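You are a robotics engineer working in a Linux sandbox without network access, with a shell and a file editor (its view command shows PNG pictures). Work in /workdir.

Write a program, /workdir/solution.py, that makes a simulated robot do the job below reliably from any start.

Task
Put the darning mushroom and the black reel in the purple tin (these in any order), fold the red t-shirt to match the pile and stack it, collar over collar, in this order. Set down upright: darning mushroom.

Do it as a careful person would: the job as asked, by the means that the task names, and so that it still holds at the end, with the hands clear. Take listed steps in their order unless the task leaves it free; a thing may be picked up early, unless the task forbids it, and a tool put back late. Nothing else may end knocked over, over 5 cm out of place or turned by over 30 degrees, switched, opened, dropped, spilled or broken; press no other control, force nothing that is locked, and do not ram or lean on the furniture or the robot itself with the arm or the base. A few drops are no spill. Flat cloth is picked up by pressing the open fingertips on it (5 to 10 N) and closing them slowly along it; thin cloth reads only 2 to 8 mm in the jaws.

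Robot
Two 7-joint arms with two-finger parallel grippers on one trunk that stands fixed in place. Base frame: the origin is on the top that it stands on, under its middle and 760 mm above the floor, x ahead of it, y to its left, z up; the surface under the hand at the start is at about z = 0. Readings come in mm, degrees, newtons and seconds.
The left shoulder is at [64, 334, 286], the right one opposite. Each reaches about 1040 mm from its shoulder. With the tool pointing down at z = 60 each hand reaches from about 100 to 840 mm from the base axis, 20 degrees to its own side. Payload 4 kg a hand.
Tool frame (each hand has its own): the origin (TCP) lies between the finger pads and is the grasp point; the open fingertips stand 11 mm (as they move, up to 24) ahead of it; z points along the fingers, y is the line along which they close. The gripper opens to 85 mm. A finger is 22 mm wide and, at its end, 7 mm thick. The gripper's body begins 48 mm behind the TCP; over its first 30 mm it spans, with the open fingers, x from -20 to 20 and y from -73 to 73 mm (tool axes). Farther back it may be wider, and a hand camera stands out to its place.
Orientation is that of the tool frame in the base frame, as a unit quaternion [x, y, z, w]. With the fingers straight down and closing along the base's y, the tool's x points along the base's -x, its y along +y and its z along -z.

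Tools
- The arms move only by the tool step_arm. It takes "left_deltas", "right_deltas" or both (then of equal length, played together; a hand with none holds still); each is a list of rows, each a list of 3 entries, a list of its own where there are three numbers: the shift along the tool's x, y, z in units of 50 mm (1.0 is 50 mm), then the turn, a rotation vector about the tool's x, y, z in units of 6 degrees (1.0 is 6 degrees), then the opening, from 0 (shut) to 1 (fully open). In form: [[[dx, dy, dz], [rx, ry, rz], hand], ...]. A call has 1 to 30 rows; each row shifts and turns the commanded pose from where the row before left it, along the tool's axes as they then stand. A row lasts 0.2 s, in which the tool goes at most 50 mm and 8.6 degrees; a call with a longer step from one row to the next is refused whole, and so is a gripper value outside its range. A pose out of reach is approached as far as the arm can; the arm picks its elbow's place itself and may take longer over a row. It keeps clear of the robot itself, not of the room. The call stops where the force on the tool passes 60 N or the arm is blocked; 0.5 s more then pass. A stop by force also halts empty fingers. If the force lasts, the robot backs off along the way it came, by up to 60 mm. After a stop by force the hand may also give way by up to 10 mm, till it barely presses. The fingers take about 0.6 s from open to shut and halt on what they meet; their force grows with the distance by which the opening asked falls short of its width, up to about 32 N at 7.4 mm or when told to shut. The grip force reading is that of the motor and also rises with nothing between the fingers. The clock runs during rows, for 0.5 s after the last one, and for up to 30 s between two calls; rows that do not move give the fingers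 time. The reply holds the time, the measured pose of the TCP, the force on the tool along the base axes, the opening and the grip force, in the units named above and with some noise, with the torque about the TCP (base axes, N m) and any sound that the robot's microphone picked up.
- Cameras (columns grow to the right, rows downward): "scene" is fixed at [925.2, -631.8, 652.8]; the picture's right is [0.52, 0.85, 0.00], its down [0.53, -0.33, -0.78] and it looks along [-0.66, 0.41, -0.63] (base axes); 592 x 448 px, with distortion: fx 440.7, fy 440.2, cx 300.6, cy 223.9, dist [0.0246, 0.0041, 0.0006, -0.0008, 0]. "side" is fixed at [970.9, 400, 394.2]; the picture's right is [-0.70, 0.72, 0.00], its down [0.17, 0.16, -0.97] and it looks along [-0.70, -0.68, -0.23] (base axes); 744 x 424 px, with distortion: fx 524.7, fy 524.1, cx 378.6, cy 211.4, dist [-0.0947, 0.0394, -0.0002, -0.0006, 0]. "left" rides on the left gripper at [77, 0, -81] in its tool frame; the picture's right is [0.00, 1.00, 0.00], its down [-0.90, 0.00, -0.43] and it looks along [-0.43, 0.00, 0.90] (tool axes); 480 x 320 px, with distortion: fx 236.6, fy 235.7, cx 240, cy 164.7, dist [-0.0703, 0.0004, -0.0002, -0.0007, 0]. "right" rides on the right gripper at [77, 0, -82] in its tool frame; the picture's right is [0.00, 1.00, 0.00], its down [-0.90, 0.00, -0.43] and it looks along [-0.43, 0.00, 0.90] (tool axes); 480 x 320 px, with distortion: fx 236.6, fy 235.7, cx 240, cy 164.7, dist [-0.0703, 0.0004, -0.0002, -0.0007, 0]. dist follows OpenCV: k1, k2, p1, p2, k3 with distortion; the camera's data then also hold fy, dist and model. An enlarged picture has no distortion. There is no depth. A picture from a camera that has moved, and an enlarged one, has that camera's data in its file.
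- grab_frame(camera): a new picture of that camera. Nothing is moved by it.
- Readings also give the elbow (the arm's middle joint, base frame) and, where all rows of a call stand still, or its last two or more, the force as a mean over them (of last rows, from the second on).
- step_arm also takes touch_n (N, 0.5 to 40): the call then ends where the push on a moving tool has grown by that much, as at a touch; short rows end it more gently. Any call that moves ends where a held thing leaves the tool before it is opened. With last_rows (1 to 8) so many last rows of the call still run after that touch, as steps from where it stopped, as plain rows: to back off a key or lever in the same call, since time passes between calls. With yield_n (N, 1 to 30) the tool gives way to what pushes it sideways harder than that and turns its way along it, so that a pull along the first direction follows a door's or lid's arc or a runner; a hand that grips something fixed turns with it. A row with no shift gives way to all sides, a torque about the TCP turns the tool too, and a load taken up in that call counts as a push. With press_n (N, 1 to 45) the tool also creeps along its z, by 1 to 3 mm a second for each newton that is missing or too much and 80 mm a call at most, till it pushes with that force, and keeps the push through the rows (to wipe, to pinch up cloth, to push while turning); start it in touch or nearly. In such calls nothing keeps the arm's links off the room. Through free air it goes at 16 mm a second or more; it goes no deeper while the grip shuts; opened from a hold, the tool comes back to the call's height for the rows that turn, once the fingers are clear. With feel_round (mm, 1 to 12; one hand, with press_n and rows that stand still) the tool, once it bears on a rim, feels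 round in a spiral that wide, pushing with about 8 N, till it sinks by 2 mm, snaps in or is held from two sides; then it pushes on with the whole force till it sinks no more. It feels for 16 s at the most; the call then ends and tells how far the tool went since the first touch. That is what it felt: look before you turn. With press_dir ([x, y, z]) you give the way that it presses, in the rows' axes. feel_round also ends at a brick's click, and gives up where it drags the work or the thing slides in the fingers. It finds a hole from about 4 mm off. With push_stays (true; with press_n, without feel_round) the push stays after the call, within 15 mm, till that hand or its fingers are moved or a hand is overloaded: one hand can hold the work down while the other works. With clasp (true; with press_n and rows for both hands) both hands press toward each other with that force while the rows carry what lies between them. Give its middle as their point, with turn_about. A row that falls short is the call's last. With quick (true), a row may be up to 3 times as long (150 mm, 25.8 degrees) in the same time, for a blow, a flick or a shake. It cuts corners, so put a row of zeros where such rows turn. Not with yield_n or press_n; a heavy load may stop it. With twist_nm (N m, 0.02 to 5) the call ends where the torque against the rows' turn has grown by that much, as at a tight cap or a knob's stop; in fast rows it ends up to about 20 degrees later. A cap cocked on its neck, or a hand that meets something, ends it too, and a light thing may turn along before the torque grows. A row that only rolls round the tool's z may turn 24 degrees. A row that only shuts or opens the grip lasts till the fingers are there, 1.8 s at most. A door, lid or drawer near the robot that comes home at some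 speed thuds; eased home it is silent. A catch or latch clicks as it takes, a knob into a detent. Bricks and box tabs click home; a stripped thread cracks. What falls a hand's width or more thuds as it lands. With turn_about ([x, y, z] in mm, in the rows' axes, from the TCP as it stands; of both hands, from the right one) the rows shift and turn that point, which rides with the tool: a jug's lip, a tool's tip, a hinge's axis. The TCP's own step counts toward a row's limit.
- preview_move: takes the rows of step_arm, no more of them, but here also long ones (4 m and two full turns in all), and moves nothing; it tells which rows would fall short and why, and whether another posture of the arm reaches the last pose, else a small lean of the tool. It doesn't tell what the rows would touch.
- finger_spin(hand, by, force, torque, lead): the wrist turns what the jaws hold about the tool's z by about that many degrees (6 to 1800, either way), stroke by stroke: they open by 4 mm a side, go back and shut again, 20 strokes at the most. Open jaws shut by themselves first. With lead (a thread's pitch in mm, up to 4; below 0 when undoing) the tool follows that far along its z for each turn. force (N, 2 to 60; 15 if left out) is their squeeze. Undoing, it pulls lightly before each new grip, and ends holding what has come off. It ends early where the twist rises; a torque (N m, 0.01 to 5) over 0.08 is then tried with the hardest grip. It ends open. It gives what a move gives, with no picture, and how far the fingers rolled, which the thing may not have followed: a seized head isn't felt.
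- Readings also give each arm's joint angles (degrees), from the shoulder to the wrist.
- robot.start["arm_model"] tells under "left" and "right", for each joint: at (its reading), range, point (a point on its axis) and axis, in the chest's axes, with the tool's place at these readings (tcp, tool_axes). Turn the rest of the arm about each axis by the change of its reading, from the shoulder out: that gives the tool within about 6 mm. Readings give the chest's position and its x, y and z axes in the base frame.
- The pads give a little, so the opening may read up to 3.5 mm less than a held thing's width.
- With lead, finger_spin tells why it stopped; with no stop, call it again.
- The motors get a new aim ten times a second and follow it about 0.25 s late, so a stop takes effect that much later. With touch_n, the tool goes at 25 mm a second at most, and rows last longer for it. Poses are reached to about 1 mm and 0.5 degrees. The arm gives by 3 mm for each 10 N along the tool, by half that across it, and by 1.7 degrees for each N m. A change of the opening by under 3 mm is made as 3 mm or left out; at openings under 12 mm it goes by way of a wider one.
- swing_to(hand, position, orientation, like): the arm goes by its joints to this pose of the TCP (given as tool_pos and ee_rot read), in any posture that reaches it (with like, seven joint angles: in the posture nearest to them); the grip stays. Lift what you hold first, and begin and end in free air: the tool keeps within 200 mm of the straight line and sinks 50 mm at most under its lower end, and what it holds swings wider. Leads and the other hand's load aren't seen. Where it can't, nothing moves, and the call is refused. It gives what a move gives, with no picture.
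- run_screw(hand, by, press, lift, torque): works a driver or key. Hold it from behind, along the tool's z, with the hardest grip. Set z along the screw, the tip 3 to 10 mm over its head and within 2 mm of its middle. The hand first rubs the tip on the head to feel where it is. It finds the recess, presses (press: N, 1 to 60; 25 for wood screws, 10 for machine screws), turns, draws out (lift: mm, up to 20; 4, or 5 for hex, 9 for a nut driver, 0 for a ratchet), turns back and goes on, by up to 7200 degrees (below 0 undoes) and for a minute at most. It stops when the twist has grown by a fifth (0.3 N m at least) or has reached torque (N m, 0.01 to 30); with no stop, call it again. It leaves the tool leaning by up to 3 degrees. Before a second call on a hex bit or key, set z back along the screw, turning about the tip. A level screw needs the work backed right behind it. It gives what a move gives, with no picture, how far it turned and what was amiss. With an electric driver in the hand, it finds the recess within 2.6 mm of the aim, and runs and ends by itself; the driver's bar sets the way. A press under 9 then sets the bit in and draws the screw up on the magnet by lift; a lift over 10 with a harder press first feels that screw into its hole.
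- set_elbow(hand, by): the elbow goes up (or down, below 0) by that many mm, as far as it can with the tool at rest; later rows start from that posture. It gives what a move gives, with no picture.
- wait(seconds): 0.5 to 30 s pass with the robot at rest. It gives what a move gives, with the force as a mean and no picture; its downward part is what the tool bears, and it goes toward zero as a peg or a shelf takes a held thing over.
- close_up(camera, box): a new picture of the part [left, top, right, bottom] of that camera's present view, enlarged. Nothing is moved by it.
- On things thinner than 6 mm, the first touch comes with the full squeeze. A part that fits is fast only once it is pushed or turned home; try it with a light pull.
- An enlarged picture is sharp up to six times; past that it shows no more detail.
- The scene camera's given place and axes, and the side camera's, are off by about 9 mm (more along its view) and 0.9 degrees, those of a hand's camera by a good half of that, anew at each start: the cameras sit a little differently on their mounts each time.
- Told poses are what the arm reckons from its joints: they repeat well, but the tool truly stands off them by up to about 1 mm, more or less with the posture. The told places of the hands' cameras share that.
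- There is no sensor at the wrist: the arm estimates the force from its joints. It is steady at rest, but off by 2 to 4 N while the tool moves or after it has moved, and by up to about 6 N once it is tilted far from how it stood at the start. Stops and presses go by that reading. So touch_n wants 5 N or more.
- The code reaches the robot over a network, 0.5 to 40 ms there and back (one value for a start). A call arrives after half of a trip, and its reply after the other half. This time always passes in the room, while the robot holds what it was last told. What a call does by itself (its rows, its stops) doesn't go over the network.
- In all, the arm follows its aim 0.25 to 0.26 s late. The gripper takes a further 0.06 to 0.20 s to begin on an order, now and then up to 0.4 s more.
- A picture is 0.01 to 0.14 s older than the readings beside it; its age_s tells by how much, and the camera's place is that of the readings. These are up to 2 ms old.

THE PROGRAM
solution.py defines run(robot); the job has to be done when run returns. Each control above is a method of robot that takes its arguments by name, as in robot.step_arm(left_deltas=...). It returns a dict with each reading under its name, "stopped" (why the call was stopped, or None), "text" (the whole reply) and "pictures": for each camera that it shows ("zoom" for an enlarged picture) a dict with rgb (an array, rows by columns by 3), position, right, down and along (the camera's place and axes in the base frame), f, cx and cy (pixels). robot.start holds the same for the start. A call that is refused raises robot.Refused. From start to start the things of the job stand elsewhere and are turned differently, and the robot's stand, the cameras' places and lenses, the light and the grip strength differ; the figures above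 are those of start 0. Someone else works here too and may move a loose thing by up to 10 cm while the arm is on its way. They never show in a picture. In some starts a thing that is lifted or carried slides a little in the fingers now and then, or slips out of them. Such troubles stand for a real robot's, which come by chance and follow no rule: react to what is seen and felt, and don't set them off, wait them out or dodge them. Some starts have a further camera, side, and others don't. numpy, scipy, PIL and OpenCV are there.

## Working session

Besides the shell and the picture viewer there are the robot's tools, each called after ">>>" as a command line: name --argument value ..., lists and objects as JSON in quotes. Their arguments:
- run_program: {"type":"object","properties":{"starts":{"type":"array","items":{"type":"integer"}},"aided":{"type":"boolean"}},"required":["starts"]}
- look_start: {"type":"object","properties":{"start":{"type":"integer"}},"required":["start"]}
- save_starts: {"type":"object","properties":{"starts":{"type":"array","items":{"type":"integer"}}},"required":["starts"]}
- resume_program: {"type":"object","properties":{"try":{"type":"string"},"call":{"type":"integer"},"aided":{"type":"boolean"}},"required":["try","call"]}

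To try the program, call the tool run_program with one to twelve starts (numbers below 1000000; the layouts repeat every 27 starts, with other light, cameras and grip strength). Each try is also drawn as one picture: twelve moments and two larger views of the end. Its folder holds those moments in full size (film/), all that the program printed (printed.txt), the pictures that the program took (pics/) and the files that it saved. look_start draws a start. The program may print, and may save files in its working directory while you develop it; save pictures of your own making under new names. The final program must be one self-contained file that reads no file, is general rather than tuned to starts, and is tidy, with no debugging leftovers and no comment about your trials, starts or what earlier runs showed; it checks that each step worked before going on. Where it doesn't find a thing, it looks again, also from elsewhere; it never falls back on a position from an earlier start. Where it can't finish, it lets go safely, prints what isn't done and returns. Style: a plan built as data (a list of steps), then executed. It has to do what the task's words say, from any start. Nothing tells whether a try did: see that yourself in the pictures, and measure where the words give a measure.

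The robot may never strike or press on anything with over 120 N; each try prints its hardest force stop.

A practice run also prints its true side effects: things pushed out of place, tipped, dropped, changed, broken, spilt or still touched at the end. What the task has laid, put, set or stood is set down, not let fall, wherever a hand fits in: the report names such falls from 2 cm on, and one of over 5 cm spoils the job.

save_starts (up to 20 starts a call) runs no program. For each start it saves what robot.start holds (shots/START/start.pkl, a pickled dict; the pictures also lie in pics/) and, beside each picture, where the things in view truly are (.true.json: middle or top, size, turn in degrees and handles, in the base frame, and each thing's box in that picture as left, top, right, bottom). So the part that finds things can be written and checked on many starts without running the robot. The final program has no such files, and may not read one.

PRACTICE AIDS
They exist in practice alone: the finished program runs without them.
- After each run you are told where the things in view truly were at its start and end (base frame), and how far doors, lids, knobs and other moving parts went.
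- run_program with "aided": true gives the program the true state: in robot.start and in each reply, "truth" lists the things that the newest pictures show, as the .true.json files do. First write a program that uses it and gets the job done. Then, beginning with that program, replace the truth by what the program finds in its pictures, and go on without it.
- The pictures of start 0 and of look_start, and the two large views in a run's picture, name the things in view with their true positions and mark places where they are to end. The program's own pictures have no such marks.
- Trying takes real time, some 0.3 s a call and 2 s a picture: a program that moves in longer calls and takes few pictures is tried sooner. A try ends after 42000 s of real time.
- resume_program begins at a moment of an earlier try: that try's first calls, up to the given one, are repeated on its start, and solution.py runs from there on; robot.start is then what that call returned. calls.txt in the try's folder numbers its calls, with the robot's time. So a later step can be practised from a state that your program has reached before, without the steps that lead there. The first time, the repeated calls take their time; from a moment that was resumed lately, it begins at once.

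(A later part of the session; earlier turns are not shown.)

```bash
cd /workdir; cat src/d_shirt.py src/a_base.py; cat dev/pics.py dev/story.py dev/hooks.py dev/limit.py
```

```text
# ---------------------------------------------------------------- the shirt

def mirrored(half):
    half = np.array(half, float)
    return np.r_[half, half[::-1] * [1, -1]]


# Landmarks of one half of the flat shirt: along it from the hem, and across from its middle.
HEM, ARMPIT, CUFF_FOOT, CUFF_TOP = (0, 158), (266, 160), (256, 200), (335, 248)
SHOULDER, NECK, NAPE = (392, 165), (440, 54), (423, 0)
PATTERN = mirrored([HEM, ARMPIT, CUFF_FOOT, CUFF_TOP, SHOULDER, NECK, (426, 28), NAPE])
TUCKED_PATTERN = mirrored([(22, 150), (266, 154), (266, 182), (355, 186), (384, 160), (434, 54), (420, 28)])
PATTERN_SHEET = Sheet((200, 0), 520, 2.0)
SHIRT_AREA = PATTERN_SHEET.area(PATTERN_SHEET.fill(PATTERN))
SHIRT_MIDDLE = np.array([230.0, 0.0])
CORNERS = {(name, side): np.array(place, float) * [1, side]
           for name, place in (("hem", HEM), ("cuff", CUFF_TOP)) for side in (1, -1)}
CORNER_INWARD = {(name, side): unit(way) * [1, side]
                 for name, way in (("hem", (1, -1)), ("cuff", (-0.1, -1))) for side in (1, -1)}
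SHOULDER_FOLDS = [((along, 200), (along, -200)) for along in (320, 350, 385)]
SLANTING_FOLDS = [((0, -150), (325, 225)), ((0, -150), (190, 160)), ((0, 165), (430, 95))]


class Lie:
    """A way for the shirt to lie: flat, or with all that is beyond a fold turned in, and its sleeves out or tucked."""

    def __init__(self, fold=None, side=1):
        sheet, self.folded, self.level = PATTERN_SHEET, fold is not None, fold in SHOULDER_FOLDS
        beyond = np.full(sheet.points.shape[:2], -np.inf)
        if self.folded:
            start, end = np.array(fold, float)
            beyond = Frame(start, unit(end - start)).local(sheet.points * [1, side])[..., 1]
        most, least = sheet.fill(PATTERN) & (beyond < 10), sheet.fill(TUCKED_PATTERN) & (beyond < -10)
        self.errors = np.maximum(sheet.distance(most), -sheet.distance(least)).clip(0, 30)
        self.middle = sheet.points[most].mean(0)
        self.corners = [corner for corner, place in CORNERS.items() if sheet.read(beyond, place) < 45]

    def misfit(self, frame, points):
        return PATTERN_SHEET.read(self.errors, frame.local(points)).mean(-1) + 0.5 * self.folded


LIES = [Lie(), *map(Lie, SHOULDER_FOLDS), *(Lie(fold, side) for fold in SLANTING_FOLDS for side in (1, -1))]


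@dataclass
class Tip:
    """A place on the cloth's outline; `share` is how much of the ground around it is cloth."""
    point: np.ndarray
    inward: np.ndarray
    share: float


class Cloth:
    """The shirt as seen from above."""

    def __init__(self, sheet, mask, rgb):
        self.sheet, self.mask, self.rgb = sheet, mask, rgb
        self.points = sheet.points[mask]
        self.centre = self.points.mean(0)
        self.outline = sheet.outline(mask)
        self.spread = sheet.area(mask) / SHIRT_AREA
        self.distances = sheet.distance(mask)

    def distance(self, points):
        return self.sheet.read(self.distances, points)

    def tip_at(self, point, radius=35.0):
        around = self.points[norm(self.points - point) < radius]
        return Tip(point, unit(around.mean(0) - point), len(around) * self.sheet.step ** 2 / (np.pi * radius ** 2))

    def tips(self):
        """The corners of the outline, the sharpest first."""
        around = disc(35 / self.sheet.step).astype(np.float32)
        share = self.sheet.read(cv2.filter2D(self.mask.astype(np.float32), -1, around / around.sum()), self.outline)
        tips = []
        for index in np.argsort(share):
            if (share[index] < 0.45 or not tips) and all(norm(self.outline[index] - tip.point) > 45 for tip in tips):
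                tips.append(self.tip_at(self.outline[index]))
        return tips

    def fit(self, lie):
        """The misfit and the frame with which that lie explains the outline best."""
        points = self.outline[::max(1, len(self.outline) // 140)]

        def misfit(middle, angle):
            return lie.misfit(Frame(Frame(middle[..., None, :], toward(angle)).at(*-lie.middle), toward(angle)), points)

        middles = self.centre + list(itertools.product(np.arange(-24.0, 25, 8), repeat=2))
        angles = np.arange(0.0, 360, 5)
        costs = np.array([misfit(middles, angle) for angle in angles])
        guesses = [np.r_[middles[costs[k].argmin()], angles[k]] for k in np.argsort(costs.min(1))[:2]]
        best = min((optimize.minimize(lambda p: misfit(p[:2], p[2]), guess, method="Nelder-Mead", options={
            "initial_simplex": guess + np.r_[np.zeros((1, 3)), np.diag([6.0, 6.0, 2.0])], "xatol": 0.3, "fatol": 1e-2})
            for guess in guesses), key=lambda fit: fit.fun)
        return best.fun, Frame(Frame(best.x[:2], toward(best.x[2])).at(*-lie.middle), toward(best.x[2]))

    def recognise(self):
        """The lie that explains the outline best and its frame, or None for both."""
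        fits = [(*self.fit(lie), lie) for lie in LIES] if self.spread > 0.5 else []
        misfit, frame, lie = min(fits, key=lambda fit: fit[0], default=(np.inf, None, None))
        return (lie, frame) if misfit < 9.5 else (None, None)

    def corners(self, lie, frame):
        """The tips that lie where the shirt has its corners."""
        found, tips = {}, self.tips()
        for corner in lie.corners:
            place, inward = frame.at(*CORNERS[corner]), frame.turned(CORNER_INWARD[corner])
            near = [tip for tip in tips if norm(tip.point - place) < 62 and tip.inward @ inward > 0.5]
            if near:
                found[corner] = min(near, key=lambda tip: norm(tip.point - place) + 200 * tip.share)
        return found

    def ridges(self):
        """The share of the cloth that is lighter or darker than its surroundings."""
        light, inside = np.log(self.rgb.sum(-1) + 9), (self.distances < -4).astype(np.float32)
        fine, coarse = (cv2.GaussianBlur(light * inside, (0, 0), blur)
                        / cv2.GaussianBlur(inside, (0, 0), blur).clip(1e-3) for blur in (2, 15))
        return (np.abs(fine - coarse)[self.distances < -12] > 0.08).mean()

    def roughness(self, frame):
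        """Under 1 for a shirt that lies flat and smooth in this frame."""
        errors = PATTERN_SHEET.read(LIES[0].errors, frame.local(self.outline))
        return max(errors.mean() / 2, np.percentile(errors, 96) / 13, self.ridges() / 0.24)

    def extent(self, frame):
        """The least and the greatest place that the cloth covers along and across a frame."""
        return np.percentile(frame.local(self.outline), [1, 99], axis=0)


def neckline(view, nape, z, colour):
    """How clearly a close view shows the seam of a front neckline behind this frame, which points out of the neck."""
    sheet = Sheet(nape.at(-35), 130, 1.0)
    rgb, seen = view.from_above(sheet, z)
    light = cv2.GaussianBlur(np.log(rgb.sum(-1) + 9), (0, 0), 1.1)
    inside = sheet.distance(ndimage.binary_fill_holes(closed(colour(rgb), 3)) & seen) < -22

    def shifted(image, by):
        return cv2.warpAffine(image, np.c_[np.eye(2), -by[::-1]], image.shape, borderMode=cv2.BORDER_REPLICATE)

    normals, seams = toward(heading(-nape.axis) + np.arange(-50, 51, 25)), []
    for normal in normals:
        smooth = np.mean([shifted(light, along * left_of(normal)) for along in np.arange(-9, 10, 1.5)], 0)
        seam = np.minimum(shifted(smooth, 5 * normal), shifted(smooth, -5 * normal)) - smooth
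        seams.append(ndimage.maximum_filter(seam * inside, 7))
    near = norm(sheet.points - nape.at(-50)) < 42
    arcs = ([shifted(seam, radius * (normal + nape.axis)) for seam, normal in zip(seams, normals)]
            for radius in (38, 46, 55, 66))
    return max(np.sort(arc, 0)[1][near].max() for arc in arcs)


"""Put the darning mushroom and the black reel in the purple tin, then fold the red t-shirt onto the pile.

Lengths are in mm and angles in degrees, in the robot's base frame. A hand's pose is the vector
(x, y, z, yaw, tilt_x, tilt_y, opening): the place of its shut fingertips, the heading of its camera
side, and the lean of its fingers from straight down.
"""
import itertools
import re
from contextlib import suppress
from dataclasses import dataclass, replace
from functools import partial

import cv2
import numpy as np
from scipy import ndimage, optimize
from scipy.spatial.transform import Rotation

HANDS = ("left", "right")
YAW, TILT, GAP = 3, slice(4, 6), 6
OPEN = 85.0


class Trouble(Exception):
    """A step did not go as planned."""


class Shortfall(Trouble):
    """An arm did not get to where it was sent."""


class Untidy(Trouble):
    """The shirt does not lie as a step needs it or should have left it."""


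# ---------------------------------------------------------------- geometry

def wrap(angle, period=360):
    return (angle + period / 2) % period - period / 2


def norm(v):
    return np.linalg.norm(v, axis=-1)


def unit(v):
    v = np.asarray(v, float)
    return v / np.maximum(norm(v), 1e-9)[..., None]


def dot(a, b):
    return np.sum(a * b, axis=-1)


def heading(v):
    return np.degrees(np.arctan2(v[..., 1], v[..., 0]))


def toward(angle):
    return np.stack([np.cos(np.radians(angle)), np.sin(np.radians(angle))], -1)


def left_of(v):
    return np.stack([-v[..., 1], v[..., 0]], -1)


def over(value, scale):
    """A penalty that is zero up to 0 and reaches one at the scale."""
    return (np.maximum(value, 0) / scale) ** 2


@dataclass
class Frame:
    """A place and a direction on the table; origin and axis may also be arrays of many."""
    origin: np.ndarray
    axis: np.ndarray

    def at(self, along, across=0.0):
        return self.origin + along * self.axis + across * left_of(self.axis)

    def turned(self, vector):
        return vector[0] * self.axis + vector[1] * left_of(self.axis)

    def local(self, points):
        offset = points - self.origin
        return np.stack([dot(offset, self.axis), dot(offset, left_of(self.axis))], -1)


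class Sheet:
    """A square raster on a level plane, with rows along x and columns along y."""

    def __init__(self, centre, half, step):
        self.corner, self.step = np.asarray(centre[:2], float) - half, step
        ticks = np.arange(0, 2 * half + step, step)
        self.points = self.corner + np.stack(np.meshgrid(ticks, ticks, indexing="ij"), -1)

    def read(self, image, points):
        index = np.rint((points - self.corner) / self.step).astype(int).clip(0, len(image) - 1)
        return image[index[..., 0], index[..., 1]]

    def fill(self, polygon):
        image = np.zeros(self.points.shape[:2], np.uint8)
        corners = (np.asarray(polygon) - self.corner)[:, ::-1] / self.step
        return cv2.fillPoly(image, [np.rint(corners * 16).astype(np.int32)], 1, shift=4) > 0

    def distance(self, mask):
        """Distance from the mask, negative inside it."""
        def depth(m):
            return cv2.distanceTransform(m.astype(np.uint8), cv2.DIST_L2, 5).clip(0, 1e4)
        return (depth(~mask) - depth(mask) + np.where(mask, 0.5, -0.5)) * self.step

    def outline(self, mask):
        contours = cv2.findContours(mask.astype(np.uint8), cv2.RETR_EXTERNAL, cv2.CHAIN_APPROX_NONE)[0]
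        return self.corner + self.step * max(contours, key=len)[:, 0, ::-1]

    def area(self, mask):
        return mask.sum() * self.step ** 2


# pics.py RUN start:n,n,... [start:n..] : raw pictures side by side (480x320 each)
import sys; sys.path.insert(0,'/workdir/dev')
from S import *
ims=[]; W=int(os.environ.get('W',400)); H=W*2//3
for a in sys.argv[2:]:
    s,ns=a.split(':')
    for n in ns.split(','):
        f=glob.glob(f'/workdir/runs/{sys.argv[1]}_start{s}/p{int(n):03d}_*.pkl')[0]; p=pickle.load(open(f,'rb')); im=p['rgb'].astype('f4')
        if 'scene' in f and os.environ.get('CROP'):
            l,t,w=map(int,os.environ['CROP'].split(',')); im=im[t:t+w*2//3,l:l+w]
        im=im*min(3,120/np.percentile(im,75))
        ims.append(label(cv2.resize(im,(W,H),interpolation=cv2.INTER_AREA if im.shape[1]>W else cv2.INTER_CUBIC).clip(0,255).astype('u1'),s+' '+os.path.basename(f)[:-4]))
show(ims,int(os.environ.get('C',4)),.8)
# story.py RUN [starts]: one line per start
import sys,re,glob
for f in sorted(glob.glob(f'/workdir/runs/{sys.argv[1]}_start*/log.txt'),key=lambda r:int(r.split('start')[1].split('/')[0])):
    s=f.split('start')[1].split('/')[0]
    if len(sys.argv)>2 and s not in sys.argv[2].split(','): continue
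    out=[]
    for l in open(f):
        if l.startswith('LOOK'): out.append('|'+str(int(l.split()[1][1:4].strip('_'))))
        elif l.startswith('LIE') and 'None' not in l[:9]: out.append('L'+l[5:7].strip(','))
        elif l.startswith('NECK') and re.search(r'true face -?1',l): v=float(l.split()[2]); t=int(l.split()[-1]); out.append(('F' if v>.06 else 'B')+('' if (v>.06)==(t==-1) else '!'))
        elif l.startswith('VERDICT'): w=l.split(); out.append(('OK' if 'True' in w[1] else 'no')+f"(r{w[3]},e{l.split('end ')[1].split()[0]})")
        elif l.startswith('CHOSE cost'): out.append('c'+str(round(float(l.split()[2])))+('' if 'left' in l and 'right' in l else 's'))
        elif l.startswith('CHOSE None'): pass
        elif l.startswith('NOT READY'): out.append('x')
        elif l.startswith('STEP'): out.append('<'+''.join(l.split()[1:]).replace('fold_','')+'>')
        elif l.startswith('##'): out.append('#'+l.split(': ')[-1].strip()[-22:].replace(' ','_'))
    print(s+':',' '.join(out).replace('| ','|'))


# ================================================================ development hooks
import builtins, pickle, time, traceback
MOCK = globals().get("MOCK", False)
DEV = dict(n=0, tag="start", job=None, truth=None, t0=time.time(), time=0)
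np.set_printoptions(precision=0, suppress=True, linewidth=250)
def log(*a):
    with open("log.txt", "a") as f: builtins.print(*a, file=f)
def ints(v): return np.rint(np.asarray(v, float)).astype(int).tolist()
def print(*a): log("##", *a); builtins.print(*a)
class Spy:
    def __init__(s, robot): s.r = robot; s.start = robot.start; s.Refused = robot.Refused
    def report(s, r, hands, what, t, goals):
        DEV["time"] = r["time"]; parts = []
        for h in hands:
            parts.append(f"{h[0]} {ints(DEV['job'].arms.measured(h, 0)[:6])} F{ints(r[h + '_ft_force'])} g{r[h + '_finger_gap']} j{ints(r[h + '_joint angles'])}".replace(", ", " "))
        log(f"  . {DEV['tag']} t={r['time']} {what} [{time.time() - t:.0f}s]", " | ".join(parts), goals)
        for l in r["text"].split("\n"):
            if l and not l.startswith(("left_", "right_", "time", "chest")) and "joints allow" not in l: log("  !", l[:260])
    def step_arm(s, **kw):
        if time.time() - DEV["t0"] > DEV.get("limit", 14000): raise RuntimeError("dev time limit")
        t = time.time(); r = s.r.step_arm(**kw); DEV["job"].arms.reply = r
        s.report(r, [h for h in HANDS if h + "_deltas" in kw], f"n{len(kw.get('left_deltas') or kw.get('right_deltas'))}", t, "")
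        return r
    def swing_to(s, **kw):
        t = time.time()
        try: r = s.r.swing_to(**kw)
        except s.Refused as e: log("  ! swing refused", kw["hand"], ints(kw["position"]), ints(kw["like"]), str(e)[:200]); raise
        DEV["job"].arms.reply = r; s.report(r, [kw["hand"]], "swing", t, "like" + str(ints(kw["like"])).replace(", ", " "))
        return r
    def preview_move(s, **kw):
        try: r = s.r.preview_move(**kw)
        except s.Refused as e: log("  ! preview refused", str(e)[:200]); raise
        log("  PREVIEW", len(kw.get('left_deltas') or kw.get('right_deltas')), r["text"][:420].replace("\n", " / ")); return r
    def keep(s, r, key, name):
        p = dict(r["pictures"][key]); p["truth"] = r.get("truth"); p["time"] = DEV["time"]
        cam = name.lstrip("z"); p["gains"] = DEV["job"].eyes.gains[cam]; p["offset"] = np.array(DEV["job"].eyes.offsets.get(cam, np.zeros(3)))
        if DEV["job"]: p["pose"] = {h: moved(DEV["job"].arms.now(h), gap=DEV["job"].arms.gap(h)) for h in HANDS}
        DEV["file"] = f"p{DEV['n']:03d}_{DEV['tag']}_{name}.pkl"
        pickle.dump(p, open(DEV["file"], "wb")); DEV["n"] += 1
        for t in r.get("truth") or []:
            if "centre" in t or "own_corners" in t: DEV.setdefault("things", {})[t["name"]] = t
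        return r
    def grab_frame(s, camera): return s.keep(s.r.grab_frame(camera=camera), camera, camera)
    def close_up(s, camera, box): return s.keep(s.r.close_up(camera=camera, box=box), "zoom", "z" + camera)
def snap(*cams):
    for c in cams:
        if c in DEV["spy"].start["pictures"] and not MOCK: DEV["spy"].grab_frame(c)
def hook(cls, name, tag=None, before=None, after=None):
    f = getattr(cls, name)
    def g(*a, **k):
        old = DEV["tag"]; DEV["tag"] = tag or old; t = time.process_time()
        try:
            if before: before(*a, **k)
            r = f(*a, **k); DEV["cpu"] = time.process_time() - t
            if after: after(r, *a, **k)
            return r
        except Trouble as e:
            if tag: log("  trouble in", name, e)
            raise
        finally: DEV["tag"] = old
    setattr(cls, name, g)
def true(name): return DEV.get("things", {}).get(name, {})
def shirt_truth():
    t = true("red t-shirt")
    return np.array(t["own_corners"] + [t["neck"]], float) if t else None
def true_face():
    C = shirt_truth()
    if C is None: return 0
    cross = lambda a, b, c: (b[0] - a[0]) * (c[1] - a[1]) - (b[1] - a[1]) * (c[0] - a[0])
    return int(np.sign(sum(cross(C[0], C[i], C[i + 1]) for i in (1, 2)) + cross(C[2], C[4], C[3]))) * (1 if MOCK else FACE_SIGN)
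FACE_SIGN = -1
def note(**kw): pickle.dump(kw, open(DEV["file"][:-4] + ".note", "wb"))
def after_look(c, shirt, *a):
    C = shirt_truth(); note(outline=c.outline)
    log(f"LOOK {DEV['file']} t={DEV['time']} wall={time.time() - DEV['t0']:.0f} spread {c.spread:.2f} truth", None if C is None else ints(C), true("red t-shirt").get("lies_open"), true("red t-shirt").get("top_z"))
hook(Job, "__init__", after=lambda r, job, robot: DEV.update(job=job))
def after_desk(r, d, eyes, tin):
    log("DESK", ints(d.pile.origin), ints(heading(d.pile.axis)), ints(d.pile_size), "true", true("folded yellow t-shirt").get("centre"), true("folded yellow t-shirt").get("yaw"), "places", len(d.places))
    pickle.dump(dict(corner=d.sheet.corner, clear=d.clearances.astype("f2"), pile=(d.pile.origin, d.pile.axis), size=d.pile_size, places=d.places), open("desk.note", "wb"))
hook(Desk, "__init__", "desk", after=after_desk)
hook(Desk, "find_pile", "pile")
hook(Tin, "look_for", "things")
hook(Tin, "approach", "approach")
hook(Tin, "stow", "stow")
hook(Tin, "track", after=lambda r, tin, v: log("TIN", DEV["file"], ints(tin.frame.origin), ints(heading(tin.frame.axis)), "true", true("purple tin").get("centre"), true("purple tin").get("yaw")))
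hook(Tin, "locate", after=lambda r, tin, t, v, near, radius: log("FIND", DEV["file"], t.name, r, ints(tin.places.get(t, [0, 0])), round(float(t.find(v, tin.places[t], 15, tin.level(tin.places[t]))[1]), 2) if r else "", "true", true(t.name).get("centre"), true(t.name).get("tilt")))
hook(Shirt, "look", "look", after=after_look)
hook(Eyes, "calibrate", "cal", after=lambda r, e: log("CAL", {h: ints(o) for h, o in e.offsets.items()}))
hook(Cloth, "recognise", after=lambda r, c: log("LIE", r[0] and (LIES.index(r[0]), ints(r[1].origin), ints(heading(r[1].axis)), round(float(c.fit(r[0])[0]), 1), list(c.corners(*r)))))
def after_verdict(r, s, c, f):
    e = PATTERN_SHEET.read(LIES[0].errors, f.local(c.outline))
    log("VERDICT", r, f"doubts {s.doubts} rough {c.roughness(f):.2f} (mean {e.mean():.1f} p96 {np.percentile(e, 96):.0f} ridges {c.ridges():.2f}) side {s.placer.side_cost(f):.1f} end {s.placer.ending(f)[0]:.1f} least {s.placer.least_cost:.1f}")
hook(Spreader, "can_be_folded", after=after_verdict)
_neckline = neckline
def neckline(view, nape, z, colour):
    r = _neckline(view, nape, z, colour); log("NECK", DEV["file"], round(float(r), 3), "true face", true_face() if colour is is_red else "")
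    if colour is is_red: note(nape=(nape.origin, nape.axis), z=z, face=true_face())
    if MOCK: return float(true_face() == -1) if colour is is_red else float(nape.axis @ MOCK_COLLAR > 0)
    return r
hook(Shirt, "shows_front", "face")
def before_folded(s, c, length): log("FOLDED", ints(length), ints(c.extent(s.frame)), "pile", ints(c.extent(s.desk.pile)), "area", ints(c.sheet.area(c.mask) / 100), "ridges", round(float(c.ridges()), 2))
hook(Shirt, "folded", before=before_folded, after=lambda r, s, c, length: log("   ->", ints(s.frame.origin), ints(heading(s.frame.axis)), ints(c.extent(s.frame)), "fill", round(float(c.sheet.area(c.mask) / np.ptp(c.extent(s.frame), axis=0).prod()), 2)))
hook(Shirt, "stack", after=lambda r, s: MOCK or s.eyes.close_up(s.hand, s.view, at_level(corners_of(s.desk.pile, 290, 260), PILE_TOP)))
hook(Placer, "__init__", after=lambda r, p, *a: log("PLACER cpu", round(DEV["cpu"], 1), "least", round(float(p.least_cost), 1)))
hook(Placer, "ending", "rate")
hook(ClothHands, "choose", after=lambda m, *a: DEV["tag"] != "rate" and log("CHOSE", m and f"cost {m.cost:.1f} span {m.span:.0f} " + " ".join(f"{h} {ints(o.spot)} in {ints(heading(o.inward))} -> {ints(m.path[-1][h][:3])}" for h, o in m.holds.items()) + f" stroke {ints(heading(m.stroke))}", f"cpu {DEV['cpu']:.1f}"))
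hook(ClothHands, "correction", after=lambda r, s, hand, hold, cloth: (note(spot=hold.spot + r, inward=hold.inward, outline=cloth.outline + r), log("CORR", DEV["file"], ints(r))))
hook(ClothHands, "find_edge", after=lambda r, s, hands, edge, z, reach: len(hands) > 1 and (note(outline=edge + (0 if r is None else r), edge=edge), log("DRIFT", DEV["file"], None if r is None else ints(r))))
hook(ClothHands, "pinch", "pinch", before=lambda s, holds, poses, c: log("PINCH", {h: (o.thickness, o.least_gap) for h, o in holds.items()}), after=lambda r, s, holds, poses, c: snap(*holds))
hook(ClothHands, "stretch", "stretch", after=lambda r, s, span: log("STRETCH", ints(span), "->", ints(r)))
hook(ClothHands, "perform", "carry")
hook(ClothHands, "get_ready", "ready", after=lambda r, *a: r or log("NOT READY"))
hook(ClothHands, "let_go", "letgo", before=lambda s, hands, stroke: snap("scene", *hands), after=lambda r, s, hands, stroke: snap(*hands))
hook(Job, "let_go", "recover", before=lambda job: snap("scene", "side"))
for _n in ("drags", "relayings"): hook(Spreader, _n, before=lambda *a, _n=_n: log("TRY", _n))
for _n in ("fold_side", "halve", "stack"): hook(Shirt, _n, before=lambda s, *a, _n=_n: log("STEP", _n, *a))
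_run = run
def run(robot):
    DEV["spy"] = Spy(robot)
    if "setup" in globals(): setup(robot)
    try: _run(DEV["spy"])
    except Exception: log(traceback.format_exc()); builtins.print(traceback.format_exc()[-600:])
    DEV["tag"] = "end"; snap("scene", "side"); log("END t", DEV["time"], "wall", round(time.time() - DEV["t0"]))

def tips_log(what, holds):
    arms = DEV["job"].arms
    log("TIPS", what, " | ".join(f"{h} z{np.round(o.heights(moved(arms.now(h), gap=arms.gap(h))), 1).tolist()} cmd{np.round(o.heights(arms.pose[h]), 1).tolist()} pitch {arms.now(h)[TILT] @ o.inward:.1f} lean {arms.now(h)[TILT] @ left_of(o.inward):.0f} F{arms.force(h)[2]:.0f} g{arms.gap(h)}" for h, o in holds.items()))
hook(ClothHands, "press_on", after=lambda r, s, holds, poses, force: log("SEAT", {h: np.round(o.heights(r[h]) + GIVE * force, 1).tolist() for h, o in holds.items()}))
hook(ClothHands, "pinch", after=lambda r, s, holds, poses, c: tips_log("shut", holds))
DEV["limit"] = 19500
```

```bash
cd /workdir; python3 dev/story.py 027; for s in 1082 1084 1085 1087 1095 1083 1088 1092 1100 1091 1096; do echo == $s; grep -E '^(STEP|FOLDED|   ->|DRIFT|##)' runs/027_start$s/log.txt | cut -c1-170; done
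```

```text
1080: |23 c5s |29 c4 |39 L4 B c15 |50 L2 c22 |63 L0 B no(r1,e30.0) c25 |77 L0 B no(r2,e30.0) c27 |91 L0 B no(r3,e30.0) c29 |103 L0 B no(r4,e30.0) c31 |117 L0 B no(r5,e30.0) c33 |131 L0 B no(r6,e30.0) c35 |145 L0 B no(r7,e30.0) c4 |156 L4 c6 |166 L0 F c4s |173 c8 |183 L4 F! c8 |195 L0 B no(r8,e30.0) c22 |206 L2 c10 |216 L0 B OK(r8,e7.0) <side1> |219 c6
1082: |26 c4s |34 c2 |44 L4 B c9 |56 L7 F c35 x c0 |67 L4 B c3 |78 L1 c3 |91 L0 B no(r1,e13.1) c14 |105 L0 B OK(r1,e16.5) <side1> |110 c7 |120 <side-1> |124 c3 |134 <halve> |137 c2 |149 <stack> |153 c15 |163 #not_of_the_pile's_size |167 c6s |173 c2 |183 L5 c4 |194 c2 |204 L4 c3s |210 c1 |220 L5 F! c2
1083: |23 c5s |29 c5 |39 L5 B c11 |53 L2 c23 |64 L0 B no(r1,e30.0) c26 |76 L0 B no(r2,e30.0) c29 |89 L0 B no(r3,e30.0) c30 |101 L0 B no(r4,e30.0) c32 #did_not_reach_its_pose |108 L0 B no(r5,e30.0) c8s |117 c6 |127 L0 no(r6,e30.0) c15 |137 L0 B no(r7,e30.0) c4s |144 c4 |154 L4 F c27 |168 L0 B no(r8,e30.0) c10 |179 L0 B OK(r8,e10.1) <side1> |181 c8 |191 <side-1> |193 c1s |200 <halve> |201 c6 |213 <stack> |216 c14 |226 c4
1084: |23 c4s |29 c7 |39 L4 B c29 |50 L1 c5 |63 L0 B OK(r0,e6.1) <side1> |68 c20s |74 c2s |82 <side-1> |85 c1s |92 c0s |98 <halve> |99 #not_of_the_pile's_size |102 c4s |110 c5 |120 L4 B c3 |131 L3 F c15 |143 L1 c6 |156 L0 B OK(r0,e8.4) <side1> |161 c10 |171 c0s |178 <side-1> |179 c1s |186 c0s |194 c0s |200 <halve> |201 c7 |213 <stack> |216 c9 |226 #not_of_the_pile's_size |230 c8s |237 c6
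1085: |23 c6s |30 L5 F! c1 |44 L4 B c10 |58 L0 F c11 |69 L8 B c18 |83 L0 F c32 |95 L0 F c12 |106 L0 B no(r1,e15.2) c14 |120 L0 B no(r2,e13.0) c15 |134 L0 B OK(r2,e17.7) <side1> |139 c12 x c2s |145 c3s |152 <side-1> |153 c2 |163 <halve> |164 c2 |176 <stack> |179 c15 #_come_into_the_fingers <stack> |185 c22 |196 #not_of_the_pile's_size |200 c2s |206 c6 |217 L1 c18
1087: |23 c5s |29 c1 |39 L4 B c10 |51 L7 F c33 |64 L1 c7 |77 L0 B OK(r0,e13.2) <side1> |82 c3 |95 c0s |104 c0s |112 c0s |121 <side-1> |125 c1 |135 <halve> |136 c10 |149 <stack> |152 c19 |163 #not_of_the_pile's_size |166 c6s |172 c4 |182 L8 c12 |193 L0 B OK(r0,e11.4) <side1> |197 c6 |207 <side-1> |208 c0 |218 <halve> |219 c4 |231 <stack> |234 c10
1088: |23 c5s |29 c8 |39 L2 c5 |52 L0 B no(r1,e7.1) c18 |66 L0 B no(r2,e8.0) c20 |80 L0 F c7 |93 L1 c6 |105 L0 B OK(r2,e5.6) <side1> |107 c13 |117 <side-1> |118 c1s |124 c0s |130 <halve> |131 c7 |143 #not_of_the_pile's_size |146 c6s |153 c6 |164 c7 |174 L2 c16 |186 L1 c4 |196 L0 F c25 |207 L0 B no(r3,e30.0) c25 |219 L0 F c24
1091: |23 c5s |29 c1 |39 c2 |49 L1 c2 |62 L0 B OK(r0,e8.4) <side1> |67 c6 #did_not_reach_its_pose <side1> |80 c0s |89 c0s |98 <side-1> |101 c0s |110 c2s |116 <halve> |117 #not_of_the_pile's_size |120 c5s |126 c1 |136 L4 c4 |146 L8 B c10 |160 L0 F c13 |172 L2 c2 |185 L0 B OK(r0,e8.4) <side1> |190 c4 |202 <side-1> |204 c0s |210 c4s #did_not_reach_its_pose <side-1> |217 <halve> |218 c4 #s_now_the_measured_one <halve> |224 c3
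1092: |23 c4s |30 c7 |43 L4 B c28 |57 L0 B no(r1,e30.0) c24 |71 L2 c27 |84 L2 c31 |97 L0 B OK(r1,e13.3) <side1> |102 c0s |109 c4s |116 c1s |123 <side-1> |125 c1s |132 c0s |138 <halve> |140 c10 |152 #not_of_the_pile's_size |155 c6s |161 c11 |172 L9 c30 |185 L0 F c6s |192 c11 |202 L5 F c17 |216 L1 c18
1095: |23 c5s |29 c4 |39 L4 B c4 |50 L1 c6 |63 L0 F c26 |77 L0 F c29 |91 L0 F c8 |102 L9 F c16 |113 L3 c20 |123 L2 c6 |136 L0 B no(r1,e5.2) c13 |150 L1 c7 |163 L0 B no(r2,e7.9) c29 |177 L0 B OK(r2,e9.6) <side1> |182 c11 |192 <side-1> |194 c1s |201 <halve> |202 c4 |214 <stack> |219 c9 |230 #not_of_the_pile's_size |235 c8s #_not_where_it_was_seen |240 c8s #_not_where_it_was_seen |246 c9s #_not_where_it_was_seen |251 c9s #_not_where_it_was_seen |256 c9s #_not_where_it_was_seen |262 c9s #_not_where_it_was_seen |267 c9s #_not_where_it_was_seen |272 c9s #_not_where_it_was_seen #_the_shirt_on_the_pile
1096: |23 c6s |29 c3 |42 L3 c15 |55 L0 F c10 |66 L0 B no(r1,e10.5) c17 |78 L0 F c7 |90 L0 B OK(r1,e11.1) <side1> |95 c7 |105 <side-1> |106 c4 |116 <halve> |117 c2 |129 <stack> |132 c5 |142 ###_all_steps_are_done
1100: #_is_not_in_the_fingers |29 c5s |35 c4 |48 L5 F c6 |62 L1 c6 |75 L0 B OK(r0,e9.0) <side1> |80 c8 |90 <side-1> |92 c1s |99 c0s |105 <halve> |106 c6 |120 #not_of_the_pile's_size |124 c6s |131 c7 |141 c8 |151 c10 |164 L5 F! c5s |171 c8 |181 L4 B c30 |193 L1 c6 |206 L0 B no(r1,e8.8) c17 |220 L1 c6 |233 L0 B OK(r1,e9.4) <side1> |238 c9 |248 <side-1> |251 c1s
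== 1082
STEP fold_side 1
STEP fold_side -1
STEP halve
FOLDED 430 [[-14, -96], [423, 100]] pile [[-377, -606], [32, -181]] area 804 ridges 0.7
   -> [126, -289] 50 [[-14, -97], [422, 97]] fill 0.95
DRIFT p143_carry_right.pkl [0, -5]
FOLDED 224 [[62, -102], [295, 95]] pile [[-311, -537], [-33, -270]] area 414 ridges 0.65
   -> [134, -296] 51 [[64, -98], [293, 98]] fill 0.92
STEP stack
FOLDED 225 [[63, -99], [295, 97]] pile [[-314, -530], [-37, -263]] area 416 ridges 0.65
   -> [133, -295] 51 [[63, -98], [295, 98]] fill 0.92
FOLDED 225 [[-116, -111], [135, 86]] pile [[-116, -111], [135, 86]] area 420 ridges 0.65
## stack the shirt on the pile: the folded shirt is not of the pile's size
== 1084
STEP fold_side 1
STEP fold_side -1
STEP halve
FOLDED 430 [[-8, -110], [434, 109]] pile [[-401, -450], [51, -218]] area 863 ridges 0.21
## fold the shirt's upper half down: the folded shirt is not of the pile's size
STEP fold_side 1
STEP fold_side -1
STEP halve
FOLDED 430 [[-3, -97], [428, 100]] pile [[-376, -496], [49, -255]] area 755 ridges 0.44
   -> [435, -494] 39 [[-3, -98], [428, 97]] fill 0.9
DRIFT p207_carry_right.pkl [0, 0]
FOLDED 224 [[-30, -98], [195, 95]] pile [[-415, -457], [-177, -252]] area 395 ridges 0.09
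   -> [437, -497] 40 [[-30, -97], [195, 96]] fill 0.91
STEP stack
FOLDED 223 [[-31, -97], [195, 97]] pile [[-413, -469], [-176, -265]] area 395 ridges 0.08
   -> [436, -496] 40 [[-31, -97], [195, 97]] fill 0.9
FOLDED 223 [[-103, -113], [145, 77]] pile [[-103, -113], [145, 77]] area 397 ridges 0.05
## stack the shirt on the pile: the folded shirt is not of the pile's size
== 1085
STEP fold_side 1
STEP fold_side -1
STEP halve
FOLDED 430 [[11, -101], [439, 94]] pile [[-364, -613], [26, -201]] area 772 ridges 0.5
   -> [103, -301] 49 [[10, -97], [439, 97]] fill 0.93
DRIFT p170_carry_right.pkl [1, -13]
FOLDED 224 [[94, -106], [314, 96]] pile [[-300, -548], [-36, -285]] area 398 ridges 0.3
   -> [106, -304] 48 [[93, -98], [313, 102]] fill 0.91
STEP stack
FOLDED 225 [[88, -99], [310, 101]] pile [[-308, -549], [-44, -285]] area 400 ridges 0.31
   -> [105, -302] 48 [[88, -98], [310, 101]] fill 0.9
## stack the shirt on the pile: the cloth does not come into the fingers
STEP stack
FOLDED 225 [[95, -102], [315, 100]] pile [[-306, -549], [-41, -286]] area 397 ridges 0.34
   -> [97, -295] 45 [[95, -98], [314, 99]] fill 0.92
FOLDED 225 [[-92, -132], [153, 122]] pile [[-92, -132], [153, 122]] area 472 ridges 0.46
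## stack the shirt on the pile: the folded shirt is not of the pile's size
== 1087
STEP fold_side 1
STEP fold_side -1
STEP halve
FOLDED 430 [[1, -95], [429, 113]] pile [[-323, -521], [125, -220]] area 821 ridges 0.53
   -> [122, -20] -18 [[1, -103], [429, 103]] fill 0.93
DRIFT p142_carry_right.pkl [-14, -12]
FOLDED 221 [[11, -125], [247, 87]] pile [[-299, -475], [-51, -226]] area 443 ridges 0.51
   -> [114, -46] -14 [[15, -103], [243, 103]] fill 0.95
STEP stack
FOLDED 224 [[15, -103], [243, 103]] pile [[-284, -479], [-41, -237]] area 445 ridges 0.51
   -> [114, -46] -14 [[15, -103], [243, 103]] fill 0.95
FOLDED 224 [[-116, -112], [132, 104]] pile [[-116, -112], [132, 104]] area 461 ridges 0.76
## stack the shirt on the pile: the folded shirt is not of the pile's size
STEP fold_side 1
STEP fold_side -1
STEP halve
FOLDED 430 [[5, -106], [436, 89]] pile [[-206, -657], [42, -221]] area 772 ridges 0.6
   -> [369, -366] 101 [[4, -97], [435, 97]] fill 0.92
DRIFT p225_carry_right.pkl [-3, -7]
FOLDED 224 [[82, -98], [314, 97]] pile [[-187, -576], [35, -326]] area 416 ridges 0.54
   -> [370, -366] 101 [[82, -98], [314, 97]] fill 0.92
STEP stack
FOLDED 226 [[82, -101], [312, 98]] pile [[-184, -576], [38, -328]] area 419 ridges 0.55
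   -> [369, -367] 101 [[81, -99], [312, 99]] fill 0.92
== 1095
STEP fold_side 1
STEP fold_side -1
STEP halve
FOLDED 430 [[-4, -108], [436, 93]] pile [[-411, -478], [29, -268]] area 814 ridges 0.55
   -> [396, -538] 47 [[-5, -100], [436, 99]] fill 0.93
DRIFT p208_carry_right.pkl [-4, -7]
FOLDED 224 [[80, -102], [309, 100]] pile [[-328, -475], [-95, -267]] area 405 ridges 0.58
   -> [411, -551] 52 [[84, -97], [308, 97]] fill 0.93
STEP stack
FOLDED 226 [[85, -96], [309, 97]] pile [[-329, -475], [-97, -267]] area 405 ridges 0.59
   -> [408, -548] 52 [[84, -97], [308, 97]] fill 0.93
FOLDED 226 [[-128, -110], [127, 102]] pile [[-128, -110], [127, 102]] area 462 ridges 0.48
## stack the shirt on the pile: the folded shirt is not of the pile's size
## spread the shirt face down: the cloth is not where it was seen
## spread the shirt face down: the cloth is not where it was seen
## spread the shirt face down: the cloth is not where it was seen
## spread the shirt face down: the cloth is not where it was seen
## spread the shirt face down: the cloth is not where it was seen
## spread the shirt face down: the cloth is not where it was seen
## spread the shirt face down: the cloth is not where it was seen
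## spread the shirt face down: the cloth is not where it was seen
## not done: spread the shirt face down; fold in the shirt's left side; fold in the shirt's right side; fold the shirt's upper half down; stack the shirt on the pile
== 1083
## spread the shirt face down: a hand did not reach its pose
STEP fold_side 1
STEP fold_side -1
STEP halve
FOLDED 430 [[-1, -100], [434, 98]] pile [[-415, -483], [25, -288]] area 776 ridges 0.34
   -> [431, -561] 43 [[-4, -94], [433, 94]] fill 0.94
DRIFT p207_carry_right.pkl [-7, -13]
FOLDED 223 [[16, -100], [242, 101]] pile [[-392, -482], [-167, -281]] area 421 ridges 0.47
   -> [433, -564] 45 [[17, -100], [242, 100]] fill 0.93
STEP stack
FOLDED 226 [[16, -102], [243, 100]] pile [[-390, -483], [-163, -281]] area 420 ridges 0.43
   -> [432, -562] 44 [[15, -101], [243, 100]] fill 0.92
FOLDED 226 [[-109, -117], [127, 79]] pile [[-109, -117], [127, 79]] area 398 ridges 0.52
   -> [463, -19] 40 [[-105, -93], [130, 93]] fill 0.91
== 1088
STEP fold_side 1
STEP fold_side -1
STEP halve
FOLDED 430 [[0, -116], [439, 91]] pile [[-381, -479], [56, -258]] area 834 ridges 0.61
   -> [427, -522] 41 [[2, -103], [438, 103]] fill 0.93
DRIFT p137_carry_right.pkl [0, 0]
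FOLDED 226 [[-25, -107], [205, 105]] pile [[-406, -471], [-176, -255]] area 450 ridges 0.65
## fold the shirt's upper half down: the folded shirt is not of the pile's size
== 1092
STEP fold_side 1
STEP fold_side -1
STEP halve
FOLDED 430 [[4, -101], [431, 111]] pile [[-411, -538], [25, -243]] area 804 ridges 0.41
   -> [409, -529] 30 [[6, -104], [432, 104]] fill 0.91
DRIFT p146_carry_right.pkl [-9, -8]
FOLDED 222 [[36, -108], [257, 107]] pile [[-368, -499], [-136, -256]] area 421 ridges 0.39
## fold the shirt's upper half down: the folded shirt is not of the pile's size
== 1100
## stand the black reel in the tin: the black reel is not in the fingers
STEP fold_side 1
STEP fold_side -1
STEP halve
FOLDED 430 [[-4, -102], [432, 97]] pile [[-425, -464], [27, -207]] area 810 ridges 0.5
   -> [431, -522] 40 [[-4, -100], [432, 100]] fill 0.93
DRIFT p112_carry_right.pkl [5, -24]
FOLDED 226 [[11, -121], [245, 90]] pile [[-403, -454], [-162, -233]] area 439 ridges 0.47
## fold the shirt's upper half down: the folded shirt is not of the pile's size
STEP fold_side 1
STEP fold_side -1
== 1091
STEP fold_side 1
## fold in the shirt's left side: a hand did not reach its pose
STEP fold_side 1
STEP fold_side -1
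STEP halve
FOLDED 430 [[2, -106], [439, 108]] pile [[-333, -492], [105, -281]] area 842 ridges 0.51
## fold the shirt's upper half down: the folded shirt is not of the pile's size
STEP fold_side 1
STEP fold_side -1
## fold in the shirt's right side: a hand did not reach its pose
STEP fold_side -1
STEP halve
FOLDED 430 [[-3, -111], [434, 93]] pile [[-339, -481], [100, -276]] area 809 ridges 0.43
   -> [104, -319] 1 [[-2, -100], [434, 100]] fill 0.93
## fold the shirt's upper half down: stopped in row 14 (left hand): the arm was blocked (hand on something outside); the commanded pose is now the measured one
STEP halve
FOLDED 430 [[48, -90], [469, 123]] pile [[-293, -489], [136, -253]] area 757 ridges 0.5
   -> [105, -285] -5 [[54, -102], [462, 102]] fill 0.91
== 1096
STEP fold_side 1
STEP fold_side -1
STEP halve
FOLDED 430 [[-3, -86], [432, 111]] pile [[-363, -592], [80, -270]] area 789 ridges 0.32
   -> [87, -239] 25 [[-3, -99], [432, 99]] fill 0.92
DRIFT p123_carry_right.pkl [-10, 1]
FOLDED 221 [[150, -98], [369, 104]] pile [[-220, -526], [26, -276]] area 406 ridges 0.14
   -> [86, -235] 25 [[150, -101], [369, 101]] fill 0.92
STEP stack
FOLDED 222 [[143, -100], [361, 100]] pile [[-216, -526], [35, -271]] area 404 ridges 0.14
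   -> [86, -236] 25 [[143, -101], [362, 100]] fill 0.92
FOLDED 222 [[-114, -110], [106, 92]] pile [[-114, -110], [106, 92]] area 407 ridges 0.1
   -> [410, 266] 0 [[-114, -101], [106, 101]] fill 0.92
## all steps are done
```

```bash
cd /workdir; W=500 C=3 python3 dev/pics.py 027 1082:163 1084:226 1085:196 1087:163 1095:230 1083:226 1088:143 1092:152 1100:120
```

```text
(no output)
```

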